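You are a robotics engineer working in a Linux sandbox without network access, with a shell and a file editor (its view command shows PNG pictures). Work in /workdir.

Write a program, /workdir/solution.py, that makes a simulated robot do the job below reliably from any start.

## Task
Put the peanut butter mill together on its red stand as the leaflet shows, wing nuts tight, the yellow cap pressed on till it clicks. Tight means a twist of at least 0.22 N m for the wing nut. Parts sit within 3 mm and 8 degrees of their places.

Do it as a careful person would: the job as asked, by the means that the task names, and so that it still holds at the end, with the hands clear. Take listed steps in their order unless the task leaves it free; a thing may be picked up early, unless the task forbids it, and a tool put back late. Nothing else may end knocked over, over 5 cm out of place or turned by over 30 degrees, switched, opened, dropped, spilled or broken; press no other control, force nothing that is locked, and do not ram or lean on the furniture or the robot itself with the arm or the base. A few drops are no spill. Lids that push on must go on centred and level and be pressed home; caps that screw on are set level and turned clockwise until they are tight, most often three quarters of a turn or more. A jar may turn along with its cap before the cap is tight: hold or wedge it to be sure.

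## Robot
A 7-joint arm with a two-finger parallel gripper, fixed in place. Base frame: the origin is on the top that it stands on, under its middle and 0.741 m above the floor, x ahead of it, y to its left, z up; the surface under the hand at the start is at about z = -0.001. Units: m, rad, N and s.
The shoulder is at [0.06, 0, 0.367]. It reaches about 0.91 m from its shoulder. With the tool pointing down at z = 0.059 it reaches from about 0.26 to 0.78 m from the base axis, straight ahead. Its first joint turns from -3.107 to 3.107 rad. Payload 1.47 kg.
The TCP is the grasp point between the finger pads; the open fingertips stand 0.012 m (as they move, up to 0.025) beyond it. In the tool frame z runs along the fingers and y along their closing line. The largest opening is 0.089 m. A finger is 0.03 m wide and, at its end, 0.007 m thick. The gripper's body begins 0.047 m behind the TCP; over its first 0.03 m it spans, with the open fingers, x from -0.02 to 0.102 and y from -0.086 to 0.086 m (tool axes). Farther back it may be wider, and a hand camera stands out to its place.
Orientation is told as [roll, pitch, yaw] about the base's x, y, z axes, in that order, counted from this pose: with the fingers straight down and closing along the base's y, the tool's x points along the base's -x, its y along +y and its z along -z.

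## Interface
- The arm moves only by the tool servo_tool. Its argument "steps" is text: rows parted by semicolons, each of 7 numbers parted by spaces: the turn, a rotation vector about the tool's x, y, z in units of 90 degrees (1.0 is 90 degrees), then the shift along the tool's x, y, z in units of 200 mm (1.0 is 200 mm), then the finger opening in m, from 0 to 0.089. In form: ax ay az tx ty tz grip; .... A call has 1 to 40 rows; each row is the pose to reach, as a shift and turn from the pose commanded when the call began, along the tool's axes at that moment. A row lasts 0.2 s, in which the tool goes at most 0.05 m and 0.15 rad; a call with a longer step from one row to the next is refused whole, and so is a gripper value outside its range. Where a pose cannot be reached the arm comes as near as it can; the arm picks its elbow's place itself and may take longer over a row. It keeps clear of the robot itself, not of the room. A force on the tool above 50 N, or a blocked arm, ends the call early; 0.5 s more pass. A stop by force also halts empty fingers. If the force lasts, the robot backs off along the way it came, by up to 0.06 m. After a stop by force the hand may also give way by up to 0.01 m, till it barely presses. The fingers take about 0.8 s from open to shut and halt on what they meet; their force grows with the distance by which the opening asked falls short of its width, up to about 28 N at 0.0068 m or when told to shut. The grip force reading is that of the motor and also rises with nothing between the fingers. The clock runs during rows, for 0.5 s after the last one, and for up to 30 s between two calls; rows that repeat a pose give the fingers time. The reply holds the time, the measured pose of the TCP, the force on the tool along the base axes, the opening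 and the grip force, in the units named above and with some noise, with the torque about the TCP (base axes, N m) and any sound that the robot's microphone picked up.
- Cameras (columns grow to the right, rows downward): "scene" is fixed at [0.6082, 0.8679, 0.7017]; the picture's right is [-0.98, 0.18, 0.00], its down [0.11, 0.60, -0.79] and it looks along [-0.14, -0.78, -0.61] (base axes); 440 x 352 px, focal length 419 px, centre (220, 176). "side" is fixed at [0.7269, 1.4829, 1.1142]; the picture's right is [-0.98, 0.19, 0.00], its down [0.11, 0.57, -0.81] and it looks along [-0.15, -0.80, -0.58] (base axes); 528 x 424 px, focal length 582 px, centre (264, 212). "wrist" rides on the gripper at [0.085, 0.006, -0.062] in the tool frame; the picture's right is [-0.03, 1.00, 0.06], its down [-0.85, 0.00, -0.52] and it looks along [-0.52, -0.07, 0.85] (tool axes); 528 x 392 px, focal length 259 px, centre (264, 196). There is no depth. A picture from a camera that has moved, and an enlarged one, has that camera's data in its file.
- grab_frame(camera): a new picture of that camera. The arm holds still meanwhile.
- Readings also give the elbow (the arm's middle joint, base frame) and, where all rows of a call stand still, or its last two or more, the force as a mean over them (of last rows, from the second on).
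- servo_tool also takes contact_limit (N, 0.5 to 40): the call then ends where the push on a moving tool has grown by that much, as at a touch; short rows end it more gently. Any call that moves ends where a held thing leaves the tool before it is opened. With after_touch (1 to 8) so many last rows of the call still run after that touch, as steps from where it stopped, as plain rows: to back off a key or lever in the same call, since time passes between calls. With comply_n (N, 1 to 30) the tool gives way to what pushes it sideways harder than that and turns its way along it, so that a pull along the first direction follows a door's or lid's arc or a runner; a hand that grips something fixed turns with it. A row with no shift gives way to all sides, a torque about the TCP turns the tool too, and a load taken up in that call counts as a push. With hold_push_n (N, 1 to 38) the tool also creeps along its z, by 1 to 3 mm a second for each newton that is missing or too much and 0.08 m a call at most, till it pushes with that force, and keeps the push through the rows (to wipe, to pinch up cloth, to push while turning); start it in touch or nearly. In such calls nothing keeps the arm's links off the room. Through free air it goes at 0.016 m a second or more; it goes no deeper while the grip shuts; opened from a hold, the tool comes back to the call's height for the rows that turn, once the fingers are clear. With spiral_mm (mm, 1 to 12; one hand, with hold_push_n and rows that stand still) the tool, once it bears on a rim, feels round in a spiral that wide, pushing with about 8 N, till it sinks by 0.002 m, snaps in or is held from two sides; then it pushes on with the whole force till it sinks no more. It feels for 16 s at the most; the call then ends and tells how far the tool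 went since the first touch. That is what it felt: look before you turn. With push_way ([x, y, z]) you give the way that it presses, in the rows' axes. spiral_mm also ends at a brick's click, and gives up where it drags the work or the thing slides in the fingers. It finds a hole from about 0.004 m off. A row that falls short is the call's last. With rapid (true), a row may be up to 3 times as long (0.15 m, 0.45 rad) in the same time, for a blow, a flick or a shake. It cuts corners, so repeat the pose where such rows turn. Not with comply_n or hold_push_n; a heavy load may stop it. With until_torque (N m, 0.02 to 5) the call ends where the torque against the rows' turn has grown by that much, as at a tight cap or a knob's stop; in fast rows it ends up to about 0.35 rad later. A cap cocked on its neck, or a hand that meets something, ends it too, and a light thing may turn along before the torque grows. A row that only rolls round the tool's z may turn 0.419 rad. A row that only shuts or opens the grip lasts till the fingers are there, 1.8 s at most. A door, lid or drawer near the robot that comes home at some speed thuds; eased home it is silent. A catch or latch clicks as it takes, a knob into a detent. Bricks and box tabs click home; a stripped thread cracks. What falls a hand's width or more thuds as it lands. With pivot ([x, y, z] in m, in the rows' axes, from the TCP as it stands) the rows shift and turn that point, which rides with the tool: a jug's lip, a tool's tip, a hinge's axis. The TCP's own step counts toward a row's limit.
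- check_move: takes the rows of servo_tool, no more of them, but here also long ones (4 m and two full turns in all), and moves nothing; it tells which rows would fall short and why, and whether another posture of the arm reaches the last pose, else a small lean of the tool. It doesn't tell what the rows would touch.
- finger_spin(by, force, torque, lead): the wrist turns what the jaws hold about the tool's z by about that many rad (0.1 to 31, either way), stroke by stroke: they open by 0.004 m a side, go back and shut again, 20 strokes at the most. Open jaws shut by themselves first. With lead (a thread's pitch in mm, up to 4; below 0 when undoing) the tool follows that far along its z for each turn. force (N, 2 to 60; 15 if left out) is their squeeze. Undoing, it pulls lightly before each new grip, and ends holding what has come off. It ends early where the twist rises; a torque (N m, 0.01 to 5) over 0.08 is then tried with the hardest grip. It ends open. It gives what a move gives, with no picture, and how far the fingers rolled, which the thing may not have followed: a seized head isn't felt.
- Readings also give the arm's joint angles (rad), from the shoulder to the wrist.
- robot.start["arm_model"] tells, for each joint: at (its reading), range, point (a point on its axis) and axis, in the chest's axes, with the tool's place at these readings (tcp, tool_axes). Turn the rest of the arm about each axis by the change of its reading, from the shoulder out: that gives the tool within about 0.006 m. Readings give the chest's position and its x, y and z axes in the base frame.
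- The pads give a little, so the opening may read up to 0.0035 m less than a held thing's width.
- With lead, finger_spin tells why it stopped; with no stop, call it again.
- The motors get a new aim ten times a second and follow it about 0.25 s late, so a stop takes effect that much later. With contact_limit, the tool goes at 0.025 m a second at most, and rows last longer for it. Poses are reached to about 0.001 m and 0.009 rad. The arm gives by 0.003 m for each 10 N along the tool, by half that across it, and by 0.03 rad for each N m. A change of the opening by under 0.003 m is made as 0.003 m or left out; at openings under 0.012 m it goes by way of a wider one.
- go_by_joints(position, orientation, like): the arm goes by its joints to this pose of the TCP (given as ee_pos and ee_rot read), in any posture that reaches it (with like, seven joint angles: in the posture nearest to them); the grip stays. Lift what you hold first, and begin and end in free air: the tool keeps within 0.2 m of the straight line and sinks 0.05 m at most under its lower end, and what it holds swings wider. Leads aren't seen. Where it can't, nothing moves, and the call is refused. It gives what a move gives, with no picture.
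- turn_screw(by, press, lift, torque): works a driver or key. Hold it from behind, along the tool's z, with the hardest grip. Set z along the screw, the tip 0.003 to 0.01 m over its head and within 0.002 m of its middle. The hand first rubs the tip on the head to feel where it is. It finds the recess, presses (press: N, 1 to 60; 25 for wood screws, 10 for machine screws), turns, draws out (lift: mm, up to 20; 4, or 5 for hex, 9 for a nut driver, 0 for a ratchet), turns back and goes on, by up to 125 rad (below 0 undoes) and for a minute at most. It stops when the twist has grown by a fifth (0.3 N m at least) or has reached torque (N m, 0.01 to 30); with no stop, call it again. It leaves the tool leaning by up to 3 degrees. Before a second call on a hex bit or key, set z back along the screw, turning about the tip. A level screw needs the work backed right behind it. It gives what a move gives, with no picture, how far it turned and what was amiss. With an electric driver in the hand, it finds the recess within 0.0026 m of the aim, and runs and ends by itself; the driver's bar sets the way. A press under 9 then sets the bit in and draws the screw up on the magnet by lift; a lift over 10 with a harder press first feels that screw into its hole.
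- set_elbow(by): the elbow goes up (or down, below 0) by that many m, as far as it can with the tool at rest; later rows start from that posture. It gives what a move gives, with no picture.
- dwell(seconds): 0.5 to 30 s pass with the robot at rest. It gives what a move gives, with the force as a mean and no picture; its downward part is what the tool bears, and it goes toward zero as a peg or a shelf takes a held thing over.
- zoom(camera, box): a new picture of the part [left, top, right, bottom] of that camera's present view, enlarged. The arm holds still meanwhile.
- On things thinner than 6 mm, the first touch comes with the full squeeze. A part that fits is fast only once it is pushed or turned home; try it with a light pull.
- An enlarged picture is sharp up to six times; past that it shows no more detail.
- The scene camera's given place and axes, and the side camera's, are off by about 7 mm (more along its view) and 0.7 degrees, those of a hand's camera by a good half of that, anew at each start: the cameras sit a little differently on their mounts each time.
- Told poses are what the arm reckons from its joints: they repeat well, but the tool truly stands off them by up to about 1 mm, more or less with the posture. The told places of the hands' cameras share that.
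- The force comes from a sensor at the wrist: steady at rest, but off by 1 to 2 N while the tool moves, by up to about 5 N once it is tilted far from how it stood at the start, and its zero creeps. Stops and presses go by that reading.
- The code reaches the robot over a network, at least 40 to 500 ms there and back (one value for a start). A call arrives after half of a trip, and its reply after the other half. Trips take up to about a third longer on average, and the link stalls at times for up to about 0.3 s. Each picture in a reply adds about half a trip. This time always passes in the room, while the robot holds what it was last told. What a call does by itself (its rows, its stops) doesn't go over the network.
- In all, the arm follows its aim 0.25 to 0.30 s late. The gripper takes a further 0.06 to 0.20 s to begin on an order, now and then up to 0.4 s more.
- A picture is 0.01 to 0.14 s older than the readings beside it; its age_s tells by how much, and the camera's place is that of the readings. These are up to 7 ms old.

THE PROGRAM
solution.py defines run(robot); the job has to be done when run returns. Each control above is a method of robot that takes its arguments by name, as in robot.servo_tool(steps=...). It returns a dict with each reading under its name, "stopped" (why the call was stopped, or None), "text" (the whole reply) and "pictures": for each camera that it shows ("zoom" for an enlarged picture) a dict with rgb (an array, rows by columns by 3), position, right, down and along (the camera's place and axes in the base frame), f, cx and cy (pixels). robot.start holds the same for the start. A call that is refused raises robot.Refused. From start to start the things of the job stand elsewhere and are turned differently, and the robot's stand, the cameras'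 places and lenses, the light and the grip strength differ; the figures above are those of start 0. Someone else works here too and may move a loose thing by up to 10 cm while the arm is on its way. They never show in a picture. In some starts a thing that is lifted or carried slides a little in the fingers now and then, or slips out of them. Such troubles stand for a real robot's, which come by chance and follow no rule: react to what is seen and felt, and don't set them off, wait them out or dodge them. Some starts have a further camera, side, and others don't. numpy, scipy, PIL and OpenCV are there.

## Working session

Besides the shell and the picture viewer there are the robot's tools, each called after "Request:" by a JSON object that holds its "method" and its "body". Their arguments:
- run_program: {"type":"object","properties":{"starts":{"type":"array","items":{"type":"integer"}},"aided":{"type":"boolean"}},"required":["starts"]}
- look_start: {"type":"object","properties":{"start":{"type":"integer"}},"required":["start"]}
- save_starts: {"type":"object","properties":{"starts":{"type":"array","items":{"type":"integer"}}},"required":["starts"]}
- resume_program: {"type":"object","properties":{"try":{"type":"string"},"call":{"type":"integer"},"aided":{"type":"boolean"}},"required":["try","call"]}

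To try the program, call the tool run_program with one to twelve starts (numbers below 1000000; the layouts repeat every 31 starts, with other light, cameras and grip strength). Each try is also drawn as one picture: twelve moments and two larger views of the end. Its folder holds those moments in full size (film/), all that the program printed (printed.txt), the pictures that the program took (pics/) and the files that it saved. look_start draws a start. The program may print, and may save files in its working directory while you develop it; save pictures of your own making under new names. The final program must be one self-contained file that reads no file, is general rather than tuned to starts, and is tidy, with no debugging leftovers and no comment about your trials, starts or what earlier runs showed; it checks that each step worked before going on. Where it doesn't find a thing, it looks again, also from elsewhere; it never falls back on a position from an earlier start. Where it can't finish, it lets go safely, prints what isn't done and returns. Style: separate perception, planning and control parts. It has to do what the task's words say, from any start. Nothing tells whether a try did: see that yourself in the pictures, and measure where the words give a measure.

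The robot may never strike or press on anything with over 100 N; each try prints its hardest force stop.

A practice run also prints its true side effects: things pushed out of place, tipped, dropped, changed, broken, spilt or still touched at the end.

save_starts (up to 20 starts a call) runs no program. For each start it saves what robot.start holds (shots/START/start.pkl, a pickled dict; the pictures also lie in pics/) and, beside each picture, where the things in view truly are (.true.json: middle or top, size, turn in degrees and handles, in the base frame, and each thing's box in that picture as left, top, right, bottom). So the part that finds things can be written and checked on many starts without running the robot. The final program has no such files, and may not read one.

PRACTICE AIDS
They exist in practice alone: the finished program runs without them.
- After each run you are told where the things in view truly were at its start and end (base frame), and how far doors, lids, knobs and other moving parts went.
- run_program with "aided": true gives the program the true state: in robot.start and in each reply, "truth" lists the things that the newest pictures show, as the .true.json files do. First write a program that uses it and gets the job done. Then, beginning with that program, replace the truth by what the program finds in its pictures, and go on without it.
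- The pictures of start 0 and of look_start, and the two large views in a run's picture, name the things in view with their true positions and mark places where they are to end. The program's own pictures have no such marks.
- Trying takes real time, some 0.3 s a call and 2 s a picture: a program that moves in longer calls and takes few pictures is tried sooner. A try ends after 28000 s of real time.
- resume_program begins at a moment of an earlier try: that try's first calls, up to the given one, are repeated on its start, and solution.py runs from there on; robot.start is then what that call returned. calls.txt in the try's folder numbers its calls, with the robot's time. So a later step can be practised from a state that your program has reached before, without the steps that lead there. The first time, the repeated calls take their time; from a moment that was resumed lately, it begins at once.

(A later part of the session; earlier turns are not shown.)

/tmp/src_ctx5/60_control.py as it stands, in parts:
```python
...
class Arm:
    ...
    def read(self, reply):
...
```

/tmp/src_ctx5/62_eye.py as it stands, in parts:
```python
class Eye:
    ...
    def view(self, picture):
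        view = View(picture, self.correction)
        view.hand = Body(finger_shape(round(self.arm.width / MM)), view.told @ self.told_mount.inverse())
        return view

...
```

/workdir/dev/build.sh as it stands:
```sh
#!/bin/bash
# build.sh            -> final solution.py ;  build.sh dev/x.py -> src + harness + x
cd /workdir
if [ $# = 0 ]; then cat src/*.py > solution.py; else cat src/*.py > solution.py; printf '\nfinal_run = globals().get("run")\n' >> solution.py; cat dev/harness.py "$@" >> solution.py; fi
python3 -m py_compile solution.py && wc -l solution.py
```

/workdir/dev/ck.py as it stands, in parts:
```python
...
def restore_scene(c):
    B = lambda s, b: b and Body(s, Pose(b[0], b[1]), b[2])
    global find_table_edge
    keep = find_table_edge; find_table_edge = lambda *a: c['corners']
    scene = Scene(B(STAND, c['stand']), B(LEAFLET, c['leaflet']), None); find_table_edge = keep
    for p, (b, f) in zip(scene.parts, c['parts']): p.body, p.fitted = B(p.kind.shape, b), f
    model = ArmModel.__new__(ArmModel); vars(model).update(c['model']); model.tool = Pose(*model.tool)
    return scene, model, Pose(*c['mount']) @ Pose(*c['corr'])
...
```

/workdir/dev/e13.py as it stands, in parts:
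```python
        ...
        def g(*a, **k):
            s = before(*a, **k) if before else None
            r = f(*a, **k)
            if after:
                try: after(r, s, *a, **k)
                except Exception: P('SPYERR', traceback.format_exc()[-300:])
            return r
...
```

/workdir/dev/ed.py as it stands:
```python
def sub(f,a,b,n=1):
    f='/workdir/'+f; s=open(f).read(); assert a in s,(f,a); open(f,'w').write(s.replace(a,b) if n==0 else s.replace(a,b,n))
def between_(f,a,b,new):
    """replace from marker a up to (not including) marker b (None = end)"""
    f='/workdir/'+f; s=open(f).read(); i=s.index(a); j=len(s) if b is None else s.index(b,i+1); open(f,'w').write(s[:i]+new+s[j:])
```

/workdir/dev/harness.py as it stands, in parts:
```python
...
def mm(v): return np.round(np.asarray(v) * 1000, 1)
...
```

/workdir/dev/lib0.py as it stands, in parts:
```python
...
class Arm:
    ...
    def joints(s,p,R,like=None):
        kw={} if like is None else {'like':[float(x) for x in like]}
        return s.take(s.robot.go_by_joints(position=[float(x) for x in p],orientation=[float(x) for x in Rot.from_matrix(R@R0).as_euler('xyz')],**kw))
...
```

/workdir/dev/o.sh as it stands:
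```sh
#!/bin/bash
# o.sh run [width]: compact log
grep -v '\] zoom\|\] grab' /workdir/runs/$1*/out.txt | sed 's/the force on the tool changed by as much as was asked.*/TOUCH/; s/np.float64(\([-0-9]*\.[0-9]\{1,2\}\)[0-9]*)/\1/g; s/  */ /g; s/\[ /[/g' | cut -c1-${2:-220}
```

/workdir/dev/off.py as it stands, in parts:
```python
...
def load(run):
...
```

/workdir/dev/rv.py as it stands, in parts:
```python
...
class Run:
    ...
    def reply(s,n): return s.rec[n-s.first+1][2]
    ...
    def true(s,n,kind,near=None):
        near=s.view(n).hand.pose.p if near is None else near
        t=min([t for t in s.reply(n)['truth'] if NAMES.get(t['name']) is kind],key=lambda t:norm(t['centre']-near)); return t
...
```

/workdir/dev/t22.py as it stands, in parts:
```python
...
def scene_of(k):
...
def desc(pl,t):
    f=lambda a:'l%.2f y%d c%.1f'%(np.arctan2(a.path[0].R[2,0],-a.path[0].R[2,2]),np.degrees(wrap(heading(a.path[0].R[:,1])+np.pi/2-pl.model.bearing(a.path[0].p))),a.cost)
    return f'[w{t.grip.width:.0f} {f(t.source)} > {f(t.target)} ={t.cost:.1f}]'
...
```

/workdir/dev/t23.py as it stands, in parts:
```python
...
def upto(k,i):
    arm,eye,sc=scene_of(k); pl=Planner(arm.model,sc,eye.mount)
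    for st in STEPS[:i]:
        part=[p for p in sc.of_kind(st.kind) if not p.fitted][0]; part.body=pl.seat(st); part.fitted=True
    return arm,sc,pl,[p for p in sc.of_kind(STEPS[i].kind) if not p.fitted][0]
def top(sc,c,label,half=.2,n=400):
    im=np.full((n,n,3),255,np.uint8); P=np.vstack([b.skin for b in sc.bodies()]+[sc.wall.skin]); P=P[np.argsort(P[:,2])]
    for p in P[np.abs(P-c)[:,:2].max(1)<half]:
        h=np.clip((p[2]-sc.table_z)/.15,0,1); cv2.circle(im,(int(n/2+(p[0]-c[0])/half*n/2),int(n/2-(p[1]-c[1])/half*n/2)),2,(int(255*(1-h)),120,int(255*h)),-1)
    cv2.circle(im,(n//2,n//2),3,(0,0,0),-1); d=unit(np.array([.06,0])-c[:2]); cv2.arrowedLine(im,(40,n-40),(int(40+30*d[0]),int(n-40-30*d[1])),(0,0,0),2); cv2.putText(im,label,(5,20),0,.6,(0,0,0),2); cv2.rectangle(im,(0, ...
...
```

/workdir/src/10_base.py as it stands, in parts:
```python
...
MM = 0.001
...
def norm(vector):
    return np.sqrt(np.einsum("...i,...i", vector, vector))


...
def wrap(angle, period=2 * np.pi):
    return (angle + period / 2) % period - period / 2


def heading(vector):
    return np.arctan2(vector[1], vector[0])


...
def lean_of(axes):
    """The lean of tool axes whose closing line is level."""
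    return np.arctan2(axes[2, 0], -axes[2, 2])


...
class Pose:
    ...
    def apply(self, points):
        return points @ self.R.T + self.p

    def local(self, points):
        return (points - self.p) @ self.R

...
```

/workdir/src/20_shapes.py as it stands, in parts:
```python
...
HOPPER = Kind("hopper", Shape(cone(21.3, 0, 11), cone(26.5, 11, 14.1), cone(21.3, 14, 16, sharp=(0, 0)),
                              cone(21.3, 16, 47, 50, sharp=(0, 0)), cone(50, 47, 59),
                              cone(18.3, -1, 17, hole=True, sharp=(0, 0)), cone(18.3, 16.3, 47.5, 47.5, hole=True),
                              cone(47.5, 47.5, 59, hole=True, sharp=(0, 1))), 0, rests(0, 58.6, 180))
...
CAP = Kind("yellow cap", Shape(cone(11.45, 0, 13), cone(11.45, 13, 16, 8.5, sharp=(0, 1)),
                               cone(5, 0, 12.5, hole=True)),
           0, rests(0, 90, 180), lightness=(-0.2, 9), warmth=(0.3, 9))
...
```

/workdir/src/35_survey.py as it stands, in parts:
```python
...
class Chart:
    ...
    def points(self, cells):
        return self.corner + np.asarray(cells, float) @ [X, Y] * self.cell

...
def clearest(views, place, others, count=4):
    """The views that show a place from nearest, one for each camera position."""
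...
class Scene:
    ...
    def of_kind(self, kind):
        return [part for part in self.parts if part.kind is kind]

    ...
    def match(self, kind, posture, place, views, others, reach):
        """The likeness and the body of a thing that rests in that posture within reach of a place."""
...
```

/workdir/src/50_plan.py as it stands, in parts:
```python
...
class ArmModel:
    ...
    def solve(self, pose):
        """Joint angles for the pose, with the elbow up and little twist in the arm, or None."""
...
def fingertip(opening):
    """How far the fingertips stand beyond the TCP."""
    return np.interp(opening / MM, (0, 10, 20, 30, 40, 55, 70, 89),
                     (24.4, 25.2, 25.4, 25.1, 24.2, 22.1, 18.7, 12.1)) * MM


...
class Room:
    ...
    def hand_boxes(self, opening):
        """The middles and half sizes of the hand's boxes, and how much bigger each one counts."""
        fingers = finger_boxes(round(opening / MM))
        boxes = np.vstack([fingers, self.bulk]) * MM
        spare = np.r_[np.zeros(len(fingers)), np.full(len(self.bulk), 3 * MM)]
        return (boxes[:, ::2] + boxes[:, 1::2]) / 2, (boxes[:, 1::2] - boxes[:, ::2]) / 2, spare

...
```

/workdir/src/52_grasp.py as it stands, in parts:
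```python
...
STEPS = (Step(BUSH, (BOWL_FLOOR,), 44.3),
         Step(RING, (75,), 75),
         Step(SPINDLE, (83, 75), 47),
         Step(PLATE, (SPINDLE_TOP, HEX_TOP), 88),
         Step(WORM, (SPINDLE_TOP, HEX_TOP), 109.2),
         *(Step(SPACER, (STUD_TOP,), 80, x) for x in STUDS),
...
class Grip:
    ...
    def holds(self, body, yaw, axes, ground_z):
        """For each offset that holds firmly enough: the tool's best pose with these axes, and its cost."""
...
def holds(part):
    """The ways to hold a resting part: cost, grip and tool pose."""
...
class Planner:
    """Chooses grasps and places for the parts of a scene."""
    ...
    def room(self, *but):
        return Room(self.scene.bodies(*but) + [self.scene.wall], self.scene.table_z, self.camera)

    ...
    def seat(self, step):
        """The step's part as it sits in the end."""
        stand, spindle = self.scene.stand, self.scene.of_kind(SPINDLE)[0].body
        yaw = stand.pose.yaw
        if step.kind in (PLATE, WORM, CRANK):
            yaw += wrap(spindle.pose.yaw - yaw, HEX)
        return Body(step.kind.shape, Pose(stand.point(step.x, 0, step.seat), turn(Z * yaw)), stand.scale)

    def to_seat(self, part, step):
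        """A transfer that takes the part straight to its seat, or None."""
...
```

```bash
cd /workdir && cat > /tmp/e.py <<'E'
exec(open('/workdir/dev/ed.py').read())
between_('src/50_plan.py','        """Grows from 0 to 1 as a joint','    def solve(self','''        """Grows from 0 to 1 as a joint nears its limit or the wrist straightens, and on as that bends up."""
        slack = min((joints - self.low).min(), (self.high - joints).min(), joints[5])
        return np.clip(1 - slack / 0.3, 0, 1.5)

''')
E
python3 /tmp/e.py; cat dev/t28.py; cat > /tmp/x.py <<'E'
exec(open('/workdir/dev/t22.py').read().split("if __name__")[0])
arm,eye,sc=scene_of(20); pl=Planner(arm.model,sc,eye.mount); m=arm.model
for i,st in enumerate(STEPS):
    part=[p for p in sc.of_kind(st.kind) if not p.fitted][0]
    if i==14: break
    if i>11:
        t=pl.to_seat(sc.of_kind(CAP)[0],STEPS[14]); print(i,t and desc(pl,t))
    part.body=pl.seat(st); part.fitted=True
print(mm(sc.stand.pose.local(part.body.middle))/sc.scale)
E
python3 /tmp/x.py
```

```text
# t28.py ck.pkl stepindex : why no grasp from a checkpoint
import sys; sys.argv[0]='x'; exec(open('/workdir/dev/t23.py').read())
ims=[]
for a in sys.argv[1:]:
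    f,i=a.split(':'); sc,model,mount=restore_scene(pickle.load(open(f,'rb'))); pl=Planner(model,sc,mount)
    for part in [p for p in sc.of_kind(STEPS[int(i)].kind) if not p.fitted and p.body][:1]:
        room=pl.room(part); itself=Room([part.body],-1,pl.camera); why=collections.Counter(); gaps=[]
        for h in holds(part):
            grip,tool=h[1:]; w=grip.width*MM*sc.scale+7*MM
            why['ik' if model.solve(tool) is None else 'self' if itself.for_hand(tool,w,1*MM)<=.5*MM else 'room' if room.for_hand(tool,w,1*MM)<=.8*MM else 'ok' if pl.access(room,tool,[w],(.01,.003),part.body) else 'path']+=1
        print(a,part.kind.name,'r%.2f'%model.span(part.body.middle),mm(sc.stand.pose.local(part.body.middle)),dict(why)); ims.append(top(sc,part.body.middle,part.kind.name))
ims+=[ims[0]*0]*(-len(ims)%4); cv2.imwrite('v/a.png',np.vstack([np.hstack(ims[i:i+4]) for i in range(0,len(ims),4)]))
12 None
13 None
[ 13.4  -74.92   8.02]
```

```bash
cd /workdir && cat dev/t23.py; ls shots/20 shots/20/pics; ls runs | grep -E 'start(20|51|82)$'; grep -n -A12 '===== 14' runs/025_start51/out.txt | grep -v '  \[' | cut -c1-200
```

```text
# t23.py layout:stepindex ... : why no grasp; top views -> v/a.png
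__name__='x'; exec(open('/workdir/dev/t22.py').read())
import collections
def upto(k,i):
    arm,eye,sc=scene_of(k); pl=Planner(arm.model,sc,eye.mount)
    for st in STEPS[:i]:
        part=[p for p in sc.of_kind(st.kind) if not p.fitted][0]; part.body=pl.seat(st); part.fitted=True
    return arm,sc,pl,[p for p in sc.of_kind(STEPS[i].kind) if not p.fitted][0]
def top(sc,c,label,half=.2,n=400):
    im=np.full((n,n,3),255,np.uint8); P=np.vstack([b.skin for b in sc.bodies()]+[sc.wall.skin]); P=P[np.argsort(P[:,2])]
    for p in P[np.abs(P-c)[:,:2].max(1)<half]:
        h=np.clip((p[2]-sc.table_z)/.15,0,1); cv2.circle(im,(int(n/2+(p[0]-c[0])/half*n/2),int(n/2-(p[1]-c[1])/half*n/2)),2,(int(255*(1-h)),120,int(255*h)),-1)
    cv2.circle(im,(n//2,n//2),3,(0,0,0),-1); d=unit(np.array([.06,0])-c[:2]); cv2.arrowedLine(im,(40,n-40),(int(40+30*d[0]),int(n-40-30*d[1])),(0,0,0),2); cv2.putText(im,label,(5,20),0,.6,(0,0,0),2); cv2.rectangle(im,(0,0),(n,n),(0,0,0)); return im
if 't23' in sys.argv[0]:
  ims=[]
  for a in sys.argv[1:]:
    k,i=map(int,a.split(':')); arm,sc,pl,part=upto(k,i); room=pl.room(part); itself=Room([part.body],-1,pl.camera); why=collections.Counter()
    for cost,grip,tool in holds(part):
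        w=grip.width*MM*sc.scale+7*MM
        why['ik' if arm.model.solve(tool) is None else 'self' if itself.for_hand(tool,w,1*MM)<=.5*MM else 'room' if room.for_hand(tool,w,1*MM)<=.8*MM else 'ok' if pl.access(room,tool,[w],(.01,.003),part.body) else 'path']+=1
    print(a,part.kind.name,'r%.2f'%arm.model.span(part.body.middle),dict(why)); ims.append(top(sc,part.body.middle,a+' '+part.kind.name))
  ims+=[ims[0]*0]*(-len(ims)%4); cv2.imwrite('v/a.png',np.vstack([np.hstack(ims[i:i+4]) for i in range(0,len(ims),4)]))
shots/20:
pics
start.pkl

shots/20/pics:
000_scene.json
000_scene.png
000_scene.true.json
000_side.json
000_side.png
000_side.true.json
000_wrist.json
000_wrist.png
000_wrist.true.json
025_start51
646:===== 14 yellow cap call 515
652-refit True [-0. -0.  0.] [ 0.  0. -0.] [0.92 1.  ] d[ 0.1 -0.9 -0.4] yaw 117.0 tilt 0
653-take [l-0.20 y126 c1.1 > l-0.20 y4 c0.0 =2.0] w22.9
```

```bash
cd /workdir && python3 dev/t28.py runs/025_start51/ck_14.pkl:14; python3 dev/t23.py 20:14; python3 - <<'E'
import cv2
im=cv2.imread('/workdir/v/a.png'); cv2.imwrite('/workdir/v/a.png',cv2.resize(im[:,:400],None,fx=1.6,fy=1.6))
E
```

```text
runs/025_start51/ck_14.pkl:14 yellow cap r0.37 [  11.  -102.     7.6] {'room': 543, 'ik': 165, 'ok': 69, 'path': 15}
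20:14 yellow cap r0.37 {'room': 651, 'ik': 141}
```

View /workdir/v/a.png

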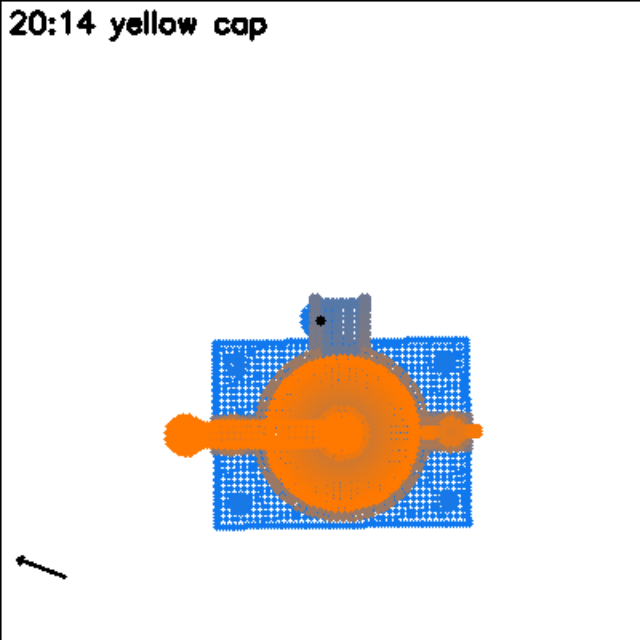

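```bash
cd /workdir && cat > /tmp/x.py <<'E'
import sys; sys.argv=['x']; exec(open('/workdir/dev/t23.py').read())
arm,sc,pl,part=upto(20,14); room=pl.room(part); m=arm.model
rows=[]
for cost,grip,tool in holds(part):
    w=grip.width*MM*sc.scale+7*MM
    mid,hal,sp=room.hand_boxes(w); L=tool.local(room.points); g=[]
    for k in range(len(mid)):
        out=np.abs(L-mid[k])-hal[k]; g.append((norm(np.maximum(out,0))+np.minimum(out.max(1),0)).min()-sp[k])
    k=np.argmin(g); out=np.abs(L-mid[k])-hal[k]; p=room.points[(norm(np.maximum(out,0))+np.minimum(out.max(1),0)).argmin()]
    rows.append((min(g),k,lean_of(tool.R),np.degrees(wrap(heading(tool.R[:,1])-np.pi/2-sc.stand.pose.yaw)),m.solve(tool) is not None,mm(sc.stand.pose.local(p))/sc.scale,mm(sc.stand.pose.local(tool.apply(fingertip(w)*Z)))/sc.scale))
for r in sorted(rows,key=lambda r:-r[0])[:16]: print(mm(r[0]),*[np.round(x,2) for x in r[1:]])
E
python3 /tmp/x.py
```

```text
Traceback (most recent call last):
  File "/tmp/x.py", line 11, in <module>
    for r in sorted(rows,key=lambda r:-r[0])[:16]: print(mm(r[0]),*[np.round(x,2) for x in r[1:]])
                                                                    ~~~~~~~~^^^^^
numpy._core._exceptions._UFuncOutputCastingError: Cannot cast ufunc 'multiply' output from dtype('float64') to dtype('bool') with casting rule 'same_kind'
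```

```bash
cd /workdir && sed -i 's/m.solve(tool) is not None/int(m.solve(tool) is not None)/' /tmp/x.py && python3 /tmp/x.py; python3 - <<'E'
import pickle,numpy as np
T=pickle.load(open('/workdir/dev/truth.pkl','rb')); S=pickle.load(open('/workdir/dev/stands.pkl','rb'))
print(sorted(T), sorted(S))
for k in range(0,9):
    if k+31 in T:
        a={t['name']:t for t in T[k]}; b={t['name']:t for t in T[k+31]}
        print(k,[(n[:8],int(1000*np.linalg.norm(np.array(a[n]['centre'][:2])-b[n]['centre'][:2]))) for n in a if n in b])
E
```

```text
1.6 5 1.1 -78.76 0 [ -0.74 -86.    48.96] [ 11.4  -64.9   18.78]
1.6 5 1.1 -78.76 0 [ -0.74 -86.    48.96] [ 11.4  -64.9   18.78]
1.6 5 1.1 -78.76 0 [ -0.74 -86.    48.96] [ 11.4  -64.9   18.78]
-0.3 5 1.1 -93.76 0 [ -9.71 -86.    48.96] [ 14.04 -64.79  18.78]
-0.3 5 1.1 -93.76 0 [ -9.71 -86.    48.96] [ 14.04 -64.79  18.78]
-0.3 5 1.1 -93.76 0 [ -9.71 -86.    48.96] [ 14.04 -64.79  18.78]
-0.4 0 1.1 -63.76 0 [ 31.66 -60.47  10.02] [  8.86 -65.74  18.78]
-0.4 0 1.1 -63.76 0 [ 31.66 -60.47  10.02] [  8.86 -65.74  18.78]
-0.4 0 1.1 -63.76 0 [ 31.66 -60.47  10.02] [  8.86 -65.74  18.78]
-0.4 0 0.95 -63.76 0 [ 31.66 -60.47  10.02] [  8.44 -65.    17.2 ]
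-0.4 0 0.95 -63.76 0 [ 31.66 -60.47  10.02] [  8.44 -65.    17.2 ]
-0.4 0 0.95 -63.76 0 [ 31.66 -60.47  10.02] [  8.44 -65.    17.2 ]
-1.9 5 0.95 -78.76 0 [ -2.22 -86.    48.96] [ 11.19 -64.05  17.2 ]
-1.9 5 0.95 -78.76 0 [ -2.22 -86.    48.96] [ 11.19 -64.05  17.2 ]
-1.9 5 0.95 -78.76 0 [ -2.22 -86.    48.96] [ 11.19 -64.05  17.2 ]
-1.9 5 1.1 -123.76 1 [ -2.   -60.47  10.02] [ 19.1  -66.48  18.78]
[0, 1, 2, 3, 4, 5, 6, 7, 8, 9, 10, 11, 12, 13, 14, 15, 16, 17, 18, 19, 20, 21, 22, 23, 24, 25, 26, 27, 28, 29, 30] [0, 1, 2, 3, 4, 5, 6, 7, 8, 9, 10, 11, 12, 13, 14, 15, 16, 17, 18, 19, 20, 21, 22, 23, 24, 25, 26, 27, 28, 29, 30]
```

```bash
cd /workdir && python3 - <<'E'
import json,glob,numpy as np
def tr(k):
    out={}
    for f in glob.glob(f'/workdir/shots/{k}/pics/*.true.json'):
        j=json.load(open(f)); j=j if isinstance(j,list) else j.get('things',j)
        for t in j: out[t['name'],tuple(np.round(t['centre'][:2],3))]=t
    return list(out.values())
for k in range(0,9):
    a,b=tr(k),tr(k+31)
    if b:
        o=[]
        for t in a:
            c=[u for u in b if u['name']==t['name']]
            if c:
                d=min((np.array(u['centre'][:2])-t['centre'][:2] for u in c),key=np.linalg.norm); o.append('%s %d,%d'%(t['name'].split()[-1][:5],*(d*1000)))
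        print(k,' | '.join(o))
E
```

```text
0 bush 0,0 | ring 0,0 | spind 0,0 | plate 0,0 | worm 0,0 | plate 0,0 | space 0,0 | sprin 0,0 | space 0,0 | sprin 0,0 | hoppe 0,0 | crank 0,0 | nut 0,0 | nut 0,0 | cap 0,0
1 bush 0,0 | ring 0,0 | spind 0,0 | plate 0,0 | worm 0,0 | plate 0,0 | space 0,0 | space 0,0 | hoppe 0,0 | crank 0,0 | nut 0,0 | nut 0,0 | cap 0,0 | block 0,0
2 bush 0,0 | ring 0,0 | spind 0,0 | plate 0,0 | worm 0,0 | plate 0,0 | space 0,0 | sprin 0,0 | space 0,0 | sprin 0,0 | hoppe 0,0 | crank 0,0 | nut 0,0 | nut 0,0 | cap 0,0
3 bush 0,0 | ring 0,0 | spind 0,0 | plate 0,0 | worm 0,0 | plate 0,0 | space 0,0 | sprin 0,0 | space 0,0 | hoppe 0,0 | crank 0,0 | nut 0,0 | nut 0,0 | cap 0,0 | block 0,0
4 bush 0,0 | ring 0,0 | spind 0,0 | plate 0,0 | worm 0,0 | plate 0,0 | space 0,0 | sprin 0,0 | space 0,0 | sprin 0,0 | hoppe 0,0 | crank 0,0 | nut 0,0 | nut 0,0 | cap 0,0
5 bush 0,0 | ring 0,0 | spind 0,0 | plate 0,0 | worm 0,0 | plate 0,0 | space 0,0 | sprin 0,0 | space 0,0 | sprin 0,0 | hoppe 0,0 | crank 0,0 | nut 0,0 | nut 0,0 | cap 0,0
6 bush 0,0 | ring 0,0 | spind 0,0 | plate 0,0 | worm 0,0 | plate 0,0 | space 0,0 | space 0,0 | sprin 0,0 | hoppe 0,0 | crank 0,0 | nut 0,0 | nut 0,0 | cap 0,0 | leafl 0,0
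7 bush 0,0 | ring 0,0 | spind 0,0 | plate 0,0 | worm 0,0 | plate 0,0 | space 0,0 | sprin 0,0 | space 0,0 | sprin 0,0 | hoppe 0,0 | crank 0,0 | nut 0,0 | nut 0,0 | cap 0,0
8 bush 0,0 | ring 0,0 | spind 0,0 | plate 0,0 | worm 0,0 | plate 0,0 | space 0,0 | sprin 0,0 | space 0,0 | sprin 0,0 | hoppe 0,-1 | crank 0,0 | nut 1,-1 | nut 0,0 | cap 0,0
```

```bash
cd /workdir && cat > /tmp/x.py <<'E'
import sys; sys.argv=['x']; exec(open('/workdir/dev/t23.py').read())
for f in sorted(glob.glob('runs/*/ck_0.pkl')):
    k=int(f.split('start')[1].split('/')[0])%31
    try: sc,m,_=restore_scene(pickle.load(open(f,'rb')))
    except Exception as e: print(f,e); continue
    print(f,k,mm(sc.stand.pose.p[:2]-S[k][0][:2]),np.degrees(wrap(sc.stand.pose.yaw-S[k][1])).round(1))
print([t['centre'] for t in T[20] if 'cap' in t['name']])
for i in (0,14): print(restore_scene(pickle.load(open(f'runs/025_start51/ck_{i}.pkl','rb')))[0].of_kind(CAP)[0].body.middle)
E
python3 /tmp/x.py; grep -v '^  \[' runs/025_start51/out.txt | grep -E 'PRINT|SEARCH|found|MISS|====' | cut -c1-150
```

```text
runs/019_start44/ck_0.pkl 13 [14.  -8.2] 0.1
runs/019_start48/ck_0.pkl 17 [ 5.8 -3.3] 0.5
runs/019_start56/ck_0.pkl 25 [2.6 0.5] 0.5
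runs/019_start61/ck_0.pkl 30 [-9.7  2.8] -0.3
runs/025_start51/ck_0.pkl 20 [  0.4 -29.8] 1.0
runs/025_start53/ck_0.pkl 22 [-0.4 -0.1] 0.0
runs/025_start62/ck_0.pkl 0 [-1.4 -0.3] 0.2
runs/025_start67/ck_0.pkl 5 [-2.6  1.2] 0.6
runs/025_start79/ck_0.pkl 17 [ 5.8 -2.5] 0.2
runs/025_start92/ck_0.pkl 30 [-8.2  3.4] -0.2
[[0.403, -0.129, 0.0]]
[ 0.4  -0.13  0.  ]
[ 0.4  -0.13  0.  ]
  REFUSED go_by_joints it found no way there; nothing moved
  REFUSED go_by_joints it found no way there; nothing moved
  REFUSED go_by_joints it found no way there; nothing moved
===== 0 brass bush call 50
===== 1 white ring call 69
===== 2 spindle call 88
===== 3 toothed plate call 105
===== 4 feed worm call 127
===== 5 black spacer call 145
===== 6 black spacer call 178
===== 7 upper plate call 196
===== 8 blue spring call 220
===== 9 blue spring call 238
===== 10 wing nut call 256
===== 11 wing nut call 348
  REFUSED go_by_joints it found no way there; nothing moved
  REFUSED go_by_joints it found no way there; nothing moved
  REFUSED go_by_joints it found no way there; nothing moved
  REFUSED go_by_joints it found no way there; nothing moved
===== 12 hopper call 447
===== 13 crank call 498
===== 14 yellow cap call 515
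PRINT The mill is put together.
PRINT calls 544 real 1054 cpu 87 sim 1043.7
```

```bash
cd /workdir && dev/build.sh dev/ck.py dev/e13.py
```

```text
2435 solution.py
```

Request:
{"method": "run_program", "body": {"starts": [62,67,92,63,65,66], "aided": true}}

```text
start 62: the program ran to its end; ended at 1124 s after 704 calls; force stops 0; side effects: none; picture: runs/028_start62/film.png
truly, at the start (base frame, m): brass bush middle [0.414, 0.214, 0.015], turned -131.0 degrees; white thrust ring middle [0.542, -0.11, 0.003], turned -157.0 degrees; mill spindle middle [0.582, 0.249, 0.083], turned -179.0 degrees; toothed grinding plate middle [0.684, 0.03, 0.01], turned -133.0 degrees; feed worm middle [0.719, -0.057, 0.032], turned 64.0 degrees; red upper plate middle [0.346, -0.1, 0.012], turned -142.0 degrees; black spacer middle [0.376, 0.066, 0.008], turned -21.0 degrees; blue spring middle [0.209, 0.132, 0.007], turned -70.0 degrees; black spacer middle [0.293, 0.222, 0.008], turned 24.0 degrees; blue spring middle [0.248, -0.05, 0.007], turned -171.0 degrees; steel hopper middle [0.842, 0.166, 0.028], turned -73.0 degrees; mill crank middle [0.448, -0.192, 0.029], turned -68.0 degrees; wing nut middle [0.526, 0.332, 0.008], turned -48.0 degrees; wing nut middle [0.152, -0.044, 0.008], turned -130.0 degrees; yellow end cap middle [0.501, 0.406, 0.007], turned -36.0 degrees; leaflet middle [0.673, -0.272, 0.13], turned -141.0 degrees
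truly, at the end (base frame, m): brass bush middle [0.49, 0.037, 0.058], turned -152.0 degrees; white thrust ring middle [0.49, 0.037, 0.077], turned -148.0 degrees; mill spindle middle [0.49, 0.037, 0.124], turned 159.0 degrees; toothed grinding plate middle [0.49, 0.037, 0.096], turned 158.0 degrees; feed worm middle [0.491, 0.037, 0.138], turned 98.0 degrees; red upper plate middle [0.49, 0.038, 0.108], turned 39.0 degrees; black spacer middle [0.545, 0.082, 0.087], turned 77.0 degrees; black spacer middle [0.435, -0.007, 0.087], turned 32.0 degrees; blue spring middle [0.545, 0.082, 0.113], turned -118.0 degrees; steel hopper middle [0.865, 0.11, 0.031], turned -85.0 degrees; mill crank middle [0.448, -0.192, 0.029], turned -68.0 degrees; wing nut middle [0.544, 0.082, 0.131], turned 139.0 degrees; wing nut middle [0.435, -0.008, 0.131], turned -111.0 degrees; yellow end cap middle [0.501, 0.406, 0.007], turned -36.0 degrees; leaflet middle [0.673, -0.272, 0.13], turned -141.0 degrees; spindle block middle [0.582, 0.249, 0.019], turned -122.0 degrees
[66] Setback: the brass bush slipped out of the fingers.
[262] Setback: the upper plate does not go down to its seat.
[540] Setback: the hopper slipped out of the fingers.
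[559] Setback: there is no way to take the hopper.
[577] Setback: there is no way to take the hopper.
[595] Setback: there is no way to take the hopper.
[613] Setback: there is no way to take the hopper.
[631] Setback: there is no way to take the hopper.
[649] Setback: there is no way to take the hopper.
[667] Setback: there is no way to take the hopper.
[685] Setback: there is no way to take the hopper.
[703] Setback: there is no way to take the hopper.
[704] Not done: hopper, crank, yellow cap
[704] calls 704 real 1373 cpu 168 sim 1123.8

start 67: the program ran to its end; ended at 910 s after 491 calls; force stops 0; side effects: none; picture: runs/028_start67/film.png
truly, at the start (base frame, m): brass bush middle [0.533, -0.084, 0.012], turned -3.0 degrees; white thrust ring middle [0.588, 0.061, 0.001], turned -162.0 degrees; mill spindle middle [0.612, 0.195, 0.077], turned 60.0 degrees; toothed grinding plate middle [0.819, 0.201, 0.007], turned 147.0 degrees; feed worm middle [0.36, -0.094, 0.028], turned -177.0 degrees; red upper plate middle [0.232, -0.056, 0.009], turned 57.0 degrees; black spacer middle [0.398, -0.246, 0.006], turned -142.0 degrees; blue spring middle [0.354, -0.035, 0.005], turned 105.0 degrees; black spacer middle [0.304, 0.179, 0.006], turned 120.0 degrees; blue spring middle [0.331, 0.1, 0.005], turned 160.0 degrees; steel hopper middle [0.68, 0.344, 0.025], turned 103.0 degrees; mill crank middle [0.483, 0.03, 0.025], turned 42.0 degrees; wing nut middle [0.485, 0.234, 0.005], turned 108.0 degrees; wing nut middle [0.251, 0.217, 0.005], turned -148.0 degrees; yellow end cap middle [0.453, 0.193, 0.005], turned -62.0 degrees; leaflet middle [0.684, -0.191, 0.13], turned -133.0 degrees
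truly, at the end (base frame, m): brass bush middle [0.412, 0.067, 0.053], turned 29.0 degrees; white thrust ring middle [0.412, 0.067, 0.072], turned -115.0 degrees; mill spindle middle [0.413, 0.067, 0.117], turned 48.0 degrees; toothed grinding plate middle [0.413, 0.067, 0.09], turned -133.0 degrees; feed worm middle [0.413, 0.066, 0.131], turned -133.0 degrees; red upper plate middle [0.412, 0.067, 0.102], turned 47.0 degrees; black spacer middle [0.46, 0.117, 0.082], turned -65.0 degrees; black spacer middle [0.366, 0.017, 0.082], turned -28.0 degrees; steel hopper middle [0.412, 0.067, 0.132], turned 90.0 degrees; mill crank middle [0.379, 0.029, 0.188], turned -132.0 degrees; wing nut middle [0.366, 0.017, 0.124], turned -23.0 degrees; wing nut middle [0.459, 0.117, 0.124], turned 152.0 degrees; yellow end cap middle [0.412, 0.066, 0.191], turned -105.0 degrees; spindle block middle [0.612, 0.195, 0.017], turned -127.0 degrees
[491] The mill is put together.
[491] calls 491 real 1135 cpu 100 sim 909.5

start 92: the program ran to its end; ended at 1040 s after 506 calls; force stops 0; side effects: none; picture: runs/028_start92/film.png
truly, at the start (base frame, m): brass bush middle [0.258, 0.1, 0.007], turned -150.0 degrees; white thrust ring middle [0.574, 0.354, -0.004], turned -145.0 degrees; mill spindle middle [0.588, 0.232, 0.076], turned -106.0 degrees; toothed grinding plate middle [0.555, 0.081, 0.002], turned -34.0 degrees; feed worm middle [0.458, 0.294, 0.024], turned 44.0 degrees; red upper plate middle [0.23, -0.067, 0.004], turned -162.0 degrees; black spacer middle [0.28, 0.139, 0.001], turned -105.0 degrees; blue spring middle [0.311, -0.227, 0.0], turned 133.0 degrees; black spacer middle [0.175, -0.196, 0.001], turned 88.0 degrees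; blue spring middle [0.468, -0.089, 0.0], turned -178.0 degrees; steel hopper middle [0.685, 0.114, 0.021], turned 53.0 degrees; mill crank middle [0.274, -0.257, 0.022], turned -41.0 degrees; wing nut middle [0.486, 0.14, 0.0], turned 31.0 degrees; wing nut middle [0.328, 0.175, 0.0], turned 140.0 degrees; yellow end cap middle [0.414, -0.141, 0.0], turned -165.0 degrees; leaflet middle [0.583, -0.31, 0.12], turned -135.0 degrees
truly, at the end (base frame, m): brass bush middle [0.416, 0.023, 0.051], turned -170.0 degrees; white thrust ring middle [0.417, 0.023, 0.07], turned -165.0 degrees; mill spindle middle [0.416, 0.023, 0.118], turned -141.0 degrees; toothed grinding plate middle [0.417, 0.023, 0.09], turned 99.0 degrees; feed worm middle [0.417, 0.023, 0.133], turned 39.0 degrees; red upper plate middle [0.416, 0.022, 0.102], turned 40.0 degrees; black spacer middle [0.361, -0.024, 0.081], turned -80.0 degrees; blue spring middle [0.36, -0.023, 0.106], turned -173.0 degrees; black spacer middle [0.471, 0.069, 0.081], turned 24.0 degrees; blue spring middle [0.47, 0.069, 0.106], turned -151.0 degrees; steel hopper middle [0.417, 0.022, 0.133], turned 17.0 degrees; mill crank middle [0.375, -0.011, 0.193], turned -141.0 degrees; wing nut middle [0.361, -0.024, 0.125], turned -138.0 degrees; wing nut middle [0.47, 0.068, 0.125], turned 36.0 degrees; yellow end cap middle [0.416, 0.022, 0.196], turned 146.0 degrees
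[432] Setback: the arm did not get through.
[506] The mill is put together.
[506] calls 506 real 1240 cpu 111 sim 1040.0

start 63: the program ran to its end; ended at 1134 s after 499 calls; force stops 0; side effects: none; picture: runs/028_start63/film.png
truly, at the start (base frame, m): brass bush middle [0.391, 0.318, 0.009], turned -28.0 degrees; white thrust ring middle [0.443, 0.001, -0.002], turned -167.0 degrees; mill spindle middle [0.554, 0.267, 0.076], turned 148.0 degrees; toothed grinding plate middle [0.719, 0.381, 0.005], turned -5.0 degrees; feed worm middle [0.389, -0.076, 0.026], turned 20.0 degrees; red upper plate middle [0.225, -0.032, 0.007], turned -128.0 degrees; black spacer middle [0.259, -0.144, 0.003], turned -102.0 degrees; blue spring middle [0.149, 0.198, 0.002], turned 48.0 degrees; black spacer middle [0.468, 0.472, 0.003], turned 52.0 degrees; blue spring middle [0.225, 0.188, 0.002], turned 148.0 degrees; steel hopper middle [0.755, 0.239, 0.023], turned 41.0 degrees; mill crank middle [0.297, -0.23, 0.023], turned 128.0 degrees; wing nut middle [0.508, 0.416, 0.003], turned 115.0 degrees; wing nut middle [0.311, 0.208, 0.003], turned -132.0 degrees; yellow end cap middle [0.461, 0.246, 0.002], turned 130.0 degrees
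truly, at the end (base frame, m): brass bush middle [0.375, 0.127, 0.051], turned -50.0 degrees; white thrust ring middle [0.375, 0.128, 0.07], turned -173.0 degrees; mill spindle middle [0.375, 0.127, 0.116], turned 99.0 degrees; toothed grinding plate middle [0.375, 0.127, 0.088], turned -21.0 degrees; feed worm middle [0.375, 0.127, 0.13], turned 41.0 degrees; red upper plate middle [0.375, 0.127, 0.101], turned -142.0 degrees; black spacer middle [0.43, 0.17, 0.08], turned -35.0 degrees; blue spring middle [0.429, 0.169, 0.105], turned -167.0 degrees; black spacer middle [0.321, 0.085, 0.08], turned -119.0 degrees; steel hopper middle [0.375, 0.128, 0.13], turned 63.0 degrees; mill crank middle [0.336, 0.095, 0.187], turned -141.0 degrees; wing nut middle [0.429, 0.169, 0.123], turned 171.0 degrees; wing nut middle [0.321, 0.085, 0.123], turned 63.0 degrees; yellow end cap middle [0.375, 0.127, 0.19], turned 123.0 degrees; spindle block middle [0.554, 0.267, 0.014], turned -121.0 degrees
[499] The mill is put together.
[499] calls 499 real 1356 cpu 110 sim 1134.2

start 65: the program ran to its end; ended at 1095 s after 596 calls; force stops 0; side effects: none; picture: runs/028_start65/film.png
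truly, at the start (base frame, m): brass bush middle [0.718, 0.297, 0.013], turned -12.0 degrees; white thrust ring middle [0.58, 0.267, 0.002], turned 76.0 degrees; mill spindle middle [0.619, 0.128, 0.081], turned -174.0 degrees; toothed grinding plate middle [0.426, 0.202, 0.008], turned 102.0 degrees; feed worm middle [0.455, -0.037, 0.03], turned 158.0 degrees; red upper plate middle [0.31, -0.044, 0.011], turned -61.0 degrees; black spacer middle [0.373, 0.148, 0.007], turned 153.0 degrees; blue spring middle [0.777, 0.199, 0.006], turned 166.0 degrees; black spacer middle [0.136, -0.153, 0.007], turned 31.0 degrees; blue spring middle [0.265, -0.23, 0.006], turned 109.0 degrees; steel hopper middle [0.769, 0.074, 0.027], turned 62.0 degrees; mill crank middle [0.552, -0.09, 0.027], turned -129.0 degrees; wing nut middle [0.656, 0.024, 0.006], turned -160.0 degrees; wing nut middle [0.202, 0.162, 0.006], turned -173.0 degrees; yellow end cap middle [0.221, -0.131, 0.006], turned 150.0 degrees
truly, at the end (base frame, m): brass bush middle [0.42, 0.047, 0.056], turned -136.0 degrees; white thrust ring middle [0.42, 0.048, 0.075], turned 43.0 degrees; mill spindle middle [0.42, 0.047, 0.122], turned 160.0 degrees; toothed grinding plate middle [0.42, 0.047, 0.094], turned 101.0 degrees; feed worm middle [0.42, 0.047, 0.137], turned -139.0 degrees; red upper plate middle [0.419, 0.047, 0.107], turned 42.0 degrees; blue spring middle [0.472, 0.095, 0.111], turned -133.0 degrees; black spacer middle [0.472, 0.095, 0.086], turned 58.0 degrees; blue spring middle [0.367, 0.0, 0.111], turned 121.0 degrees; steel hopper middle [0.42, 0.047, 0.138], turned 28.0 degrees; mill crank middle [0.38, 0.013, 0.196], turned -140.0 degrees; wing nut middle [0.368, 0.0, 0.13],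 turned 169.0 degrees; wing nut middle [0.472, 0.095, 0.13], turned 75.0 degrees; yellow end cap middle [0.42, 0.046, 0.199], turned -48.0 degrees; spindle block middle [0.619, 0.128, 0.018], turned -150.0 degrees; leaflet middle [0.615, -0.221, 0.134], turned -139.0 degrees
[596] The mill is put together.
[596] calls 596 real 1324 cpu 107 sim 1095.2

start 66: the program ran to its end; ended at 1363 s after 778 calls; force stops 0; side effects: none; picture: runs/028_start66/film.png
truly, at the start (base frame, m): brass bush middle [0.457, 0.329, 0.013], turned -54.0 degrees; white thrust ring middle [0.682, 0.329, 0.002], turned -160.0 degrees; mill spindle middle [0.605, 0.438, 0.079], turned 120.0 degrees; toothed grinding plate middle [0.749, 0.201, 0.008], turned 65.0 degrees; feed worm middle [0.809, 0.355, 0.029], turned -88.0 degrees; red upper plate middle [0.279, 0.071, 0.01], turned 55.0 degrees; black spacer middle [0.421, 0.064, 0.006], turned -150.0 degrees; blue spring middle [0.547, 0.577, 0.005], turned -63.0 degrees; black spacer middle [0.397, 0.377, 0.006], turned 161.0 degrees; blue spring middle [0.363, 0.249, 0.005], turned 133.0 degrees; steel hopper middle [0.572, 0.03, 0.026], turned 109.0 degrees; mill crank middle [0.178, -0.053, 0.027], turned 55.0 degrees; wing nut middle [0.419, 0.108, 0.006], turned 110.0 degrees; wing nut middle [0.344, 0.168, 0.006], turned -58.0 degrees; yellow end cap middle [0.315, -0.012, 0.005], turned 114.0 degrees; spindle block middle [0.605, 0.438, 0.017], turned -179.0 degrees
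truly, at the end (base frame, m): brass bush middle [0.5, 0.185, 0.055], turned -70.0 degrees; white thrust ring middle [0.5, 0.185, 0.074], turned -122.0 degrees; mill spindle middle [0.5, 0.184, 0.12], turned 98.0 degrees; toothed grinding plate middle [0.5, 0.185, 0.092], turned 98.0 degrees; feed worm middle [0.5, 0.184, 0.134], turned -142.0 degrees; red upper plate middle [0.499, 0.184, 0.105], turned -141.0 degrees; black spacer middle [0.554, 0.228, 0.084], turned -92.0 degrees; blue spring middle [0.446, 0.142, 0.109], turned 93.0 degrees; black spacer middle [0.446, 0.141, 0.084], turned -62.0 degrees; blue spring middle [0.554, 0.229, 0.109], turned 50.0 degrees; steel hopper middle [0.499, 0.185, 0.135], turned 74.0 degrees; mill crank middle [0.459, 0.152, 0.192], turned -142.0 degrees; wing nut middle [0.446, 0.141, 0.127], turned -83.0 degrees; wing nut middle [0.553, 0.228, 0.127], turned -81.0 degrees; yellow end cap middle [0.499, 0.184, 0.195], turned 139.0 degrees
[160] Setback: the black spacer slipped out of the fingers.
[293] Setback: the blue spring slipped out of the fingers.
[425] Setback: the wing nut does not go down to its seat.
[777] The mill is put together.
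[777] calls 777 real 1634 cpu 151 sim 1362.9
```

```bash
cd /workdir && cat dev/w.sh; dev/w.sh runs/028_start62 530 562 2>/dev/null | cut -c1-200 | grep -v -E 'zoom|grab_'; python3 dev/t28.py runs/028_start62/ck_12.pkl:12
```

```text
#!/bin/bash
# w.sh run a b [width]: log between calls a and b
/workdir/dev/o.sh $1 ${4:-180} | awk -v a=$2 -v b=$3 '/^ \[[0-9]+\]/{n=substr($1,2)+0} n>=a&&n<=b' | sed "s/{'contact_limit': \([0-9.]*\)}/cl\1/; s/ M \[[^]]*\]//; s/; the commanded.*//"
runs/028_start62/ck_12.pkl:12 hopper r0.80 [-353.6  123.4   28.9] {'ik': 505, 'self': 5, 'ok': 60, 'path': 30}
```

```bash
cd /workdir && cat dev/o.sh; dev/w.sh 028_start62 530 580 | cut -c1-170 | grep -v -E 'zoom|grab_' | head -50
```

```text
#!/bin/bash
# o.sh run [width]: compact log
grep -v '\] zoom\|\] grab' /workdir/runs/$1*/out.txt | sed 's/the force on the tool changed by as much as was asked.*/TOUCH/; s/np.float64(\([-0-9]*\.[0-9]\{1,2\}\)[0-9]*)/\1/g; s/  */ /g; s/\[ /[/g' | cut -c1-${2:-220}
 [530] servo t969 [434.3 -7.7 158.1] F [0.1 0. 0.2] w 4.0 26.0 
 [531] servo t970 [434.3 -7.7 158. ] F [0. -0.2 0.1] w 14.0 0.1 
 [532] servo t972 [433.6 -7.8 248.9] F [0.1 0.5 0.2] w 14.0 0.1 
===== 12 hopper call 532
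 [533] dwell t973 {'seconds': 0.5} [433.9 -7.8 248.9] F [0. 0.3 0. ] w 14.0 0.0 
 [534] servo t976 [433.9 -7.8 248.8] F [-0.2 0.4 -0.2] w 20.9 0.0 
 [535] go_by t980 [860.7 123.7 145.4] F [0. 1. 0.4] w 20.9 0.0 
refit True [0.8 0.8 0. ] [0. 0. 0.] [0.89 0.8 ] d[1.1 -0.1 0.4] yaw -73.0 tilt 0
take [l0.67 y21 c0.0 > l0.67 y-4 c0.8 =1.7] w5.3
 [537] servo t982 [862. 124. 100.1] F [0.1 1.3 0.2] w 20.9 0.1 
 [538] servo t984 cl5 [861.7 124.5 76.2] F [-0.1 0.9 0.1] w 20.9 0.1 
 [539] servo t986 [861.8 124.5 75.8] F [0.1 1.2 0. ] w 2.9 25.2 
 [540] servo t988 [860.8 124.3 143.5] F [0.2 1.3 0.1] w 0.0 22.6 stopped in row 5: the held thing left the tool
PRINT Setback: the hopper slipped out of the fingers.
===== 12 hopper call 540
SEARCH
 [541] servo t990 [861.1 124.5 143.2] F [0.5 1.2 0.3] w 88.4 0.0 
 [542] go_by t992 [539.4 139.8 237.8] F [0.5 0.2 -0.1] w 88.4 0.0 
 [548] go_by t996 [720.1 177.5 238.2] F [-0.1 1. 0.1] w 88.4 0.1 
 [554] go_by t1000 [625.4 20.5 237.7] F [-0.6 1.1 -0.6] w 88.4 0.1 
found [863.4 109.8 31.5] 58.60000000000001 d[1.6 0.2 -0.5] yaw -85.0 tilt 57
PRINT Setback: there is no way to take the hopper.
===== 12 hopper call 559
SEARCH
 [560] go_by t1006 [598.1 77.7 337.8] F [-0.8 0.2 -0.9] w 88.4 0.1 
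 [566] go_by t1010 [672.2 64.2 338.2] F [-0.1 1. 0. ] w 88.4 0.1 
 [572] go_by t1014 [627.5 100.2 337.3] F [0.7 0.4 0.2] w 88.4 0.1 
found [863.4 109.6 31.5] 58.60000000000001 d[1.6 0.4 -0.5] yaw -85.0 tilt 57
PRINT Setback: there is no way to take the hopper.
===== 12 hopper call 577
SEARCH
 [578] go_by t1021 [591.3 119.7 297.7] F [0.4 0.3 0. ] w 88.4 0.1 
```

```bash
cd /workdir && cat > /tmp/x.py <<'E'
import sys; sys.argv=['x']; exec(open('/workdir/dev/t23.py').read())
R=Run('runs/028_start62'); sc,m,mount=R.scene,R.model,R.mount; pl=Planner(m,sc,mount); part=sc.of_kind(HOPPER)[0]
vs=[R.view(n) for n in range(542,560) if isinstance(R.reply(n),dict) and R.rec[n][0]=='zoom']
s,b=sc.match(HOPPER,HOPPER.postures[1],np.r_[.863,.11,sc.table_z],clearest(vs,np.r_[.863,.11,sc.table_z],[]),[],.03); part.body=b
print(s,b.pose.R[:,2],b.middle); pickle.dump((b.pose.p,b.pose.R),open('/tmp/hop.pkl','wb'))
why=collections.Counter()
for c,g,t in holds(part): why[g.width,round(np.degrees(wrap(heading(t.R[:,1])-np.pi/2))),round(lean_of(t.R),2),m.solve(t) is not None]+=1
print(why)
cv2.imwrite('v/a.png',np.hstack([cv2.resize(R.view(549).rgb[...,::-1],(539,400)),top(sc,b.middle,'h')]))
E
python3 /tmp/x.py | sed 's/np.float64//g'
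```

```text
0.7252699431439993 [ 0.3  -0.8   0.52] [0.86 0.11 0.03]
Counter({(42.6, -69, (-0.4), False): 3, (42.6, -69, (-0.55), False): 3, (42.6, 111, (0.4), False): 3, (42.6, 111, (0.55), False): 3, (42.6, 111, (0.67), False): 3, (42.6, 111, (0.8), False): 3, (42.6, 111, (0.95), False): 3, (42.6, 111, (1.1), False): 3, (5.3, -69, (0.0), False): 2, (5.3, -69, (0.2), False): 2, (5.3, -69, (-0.2), False): 2, (5.3, -69, (0.4), False): 2, (5.3, -69, (-0.4), False): 2, (5.3, -69, (0.55), False): 2, (5.3, -69, (-0.55), False): 2, (5.3, -69, (0.67), False): 2, (5.3, -69, (0.8), False): 2, (5.3, -69, (0.95), False): 2, (5.3, -69, (1.1), False): 2, (5.3, 111, (0.0), False): 2, (5.3, 111, (0.2), False): 2, (5.3, 111, (-0.2), False): 2, (5.3, 111, (0.4), False): 2, (5.3, 111, (-0.4), False): 2, (5.3, 111, (0.55), False): 2, (5.3, 111, (-0.55), False): 2, (5.3, 111, (0.67), False): 2, (5.3, 111, (0.8), False): 2, (5.3, 111, (0.95), False): 2, (5.3, 111, (1.1), False): 2})
```

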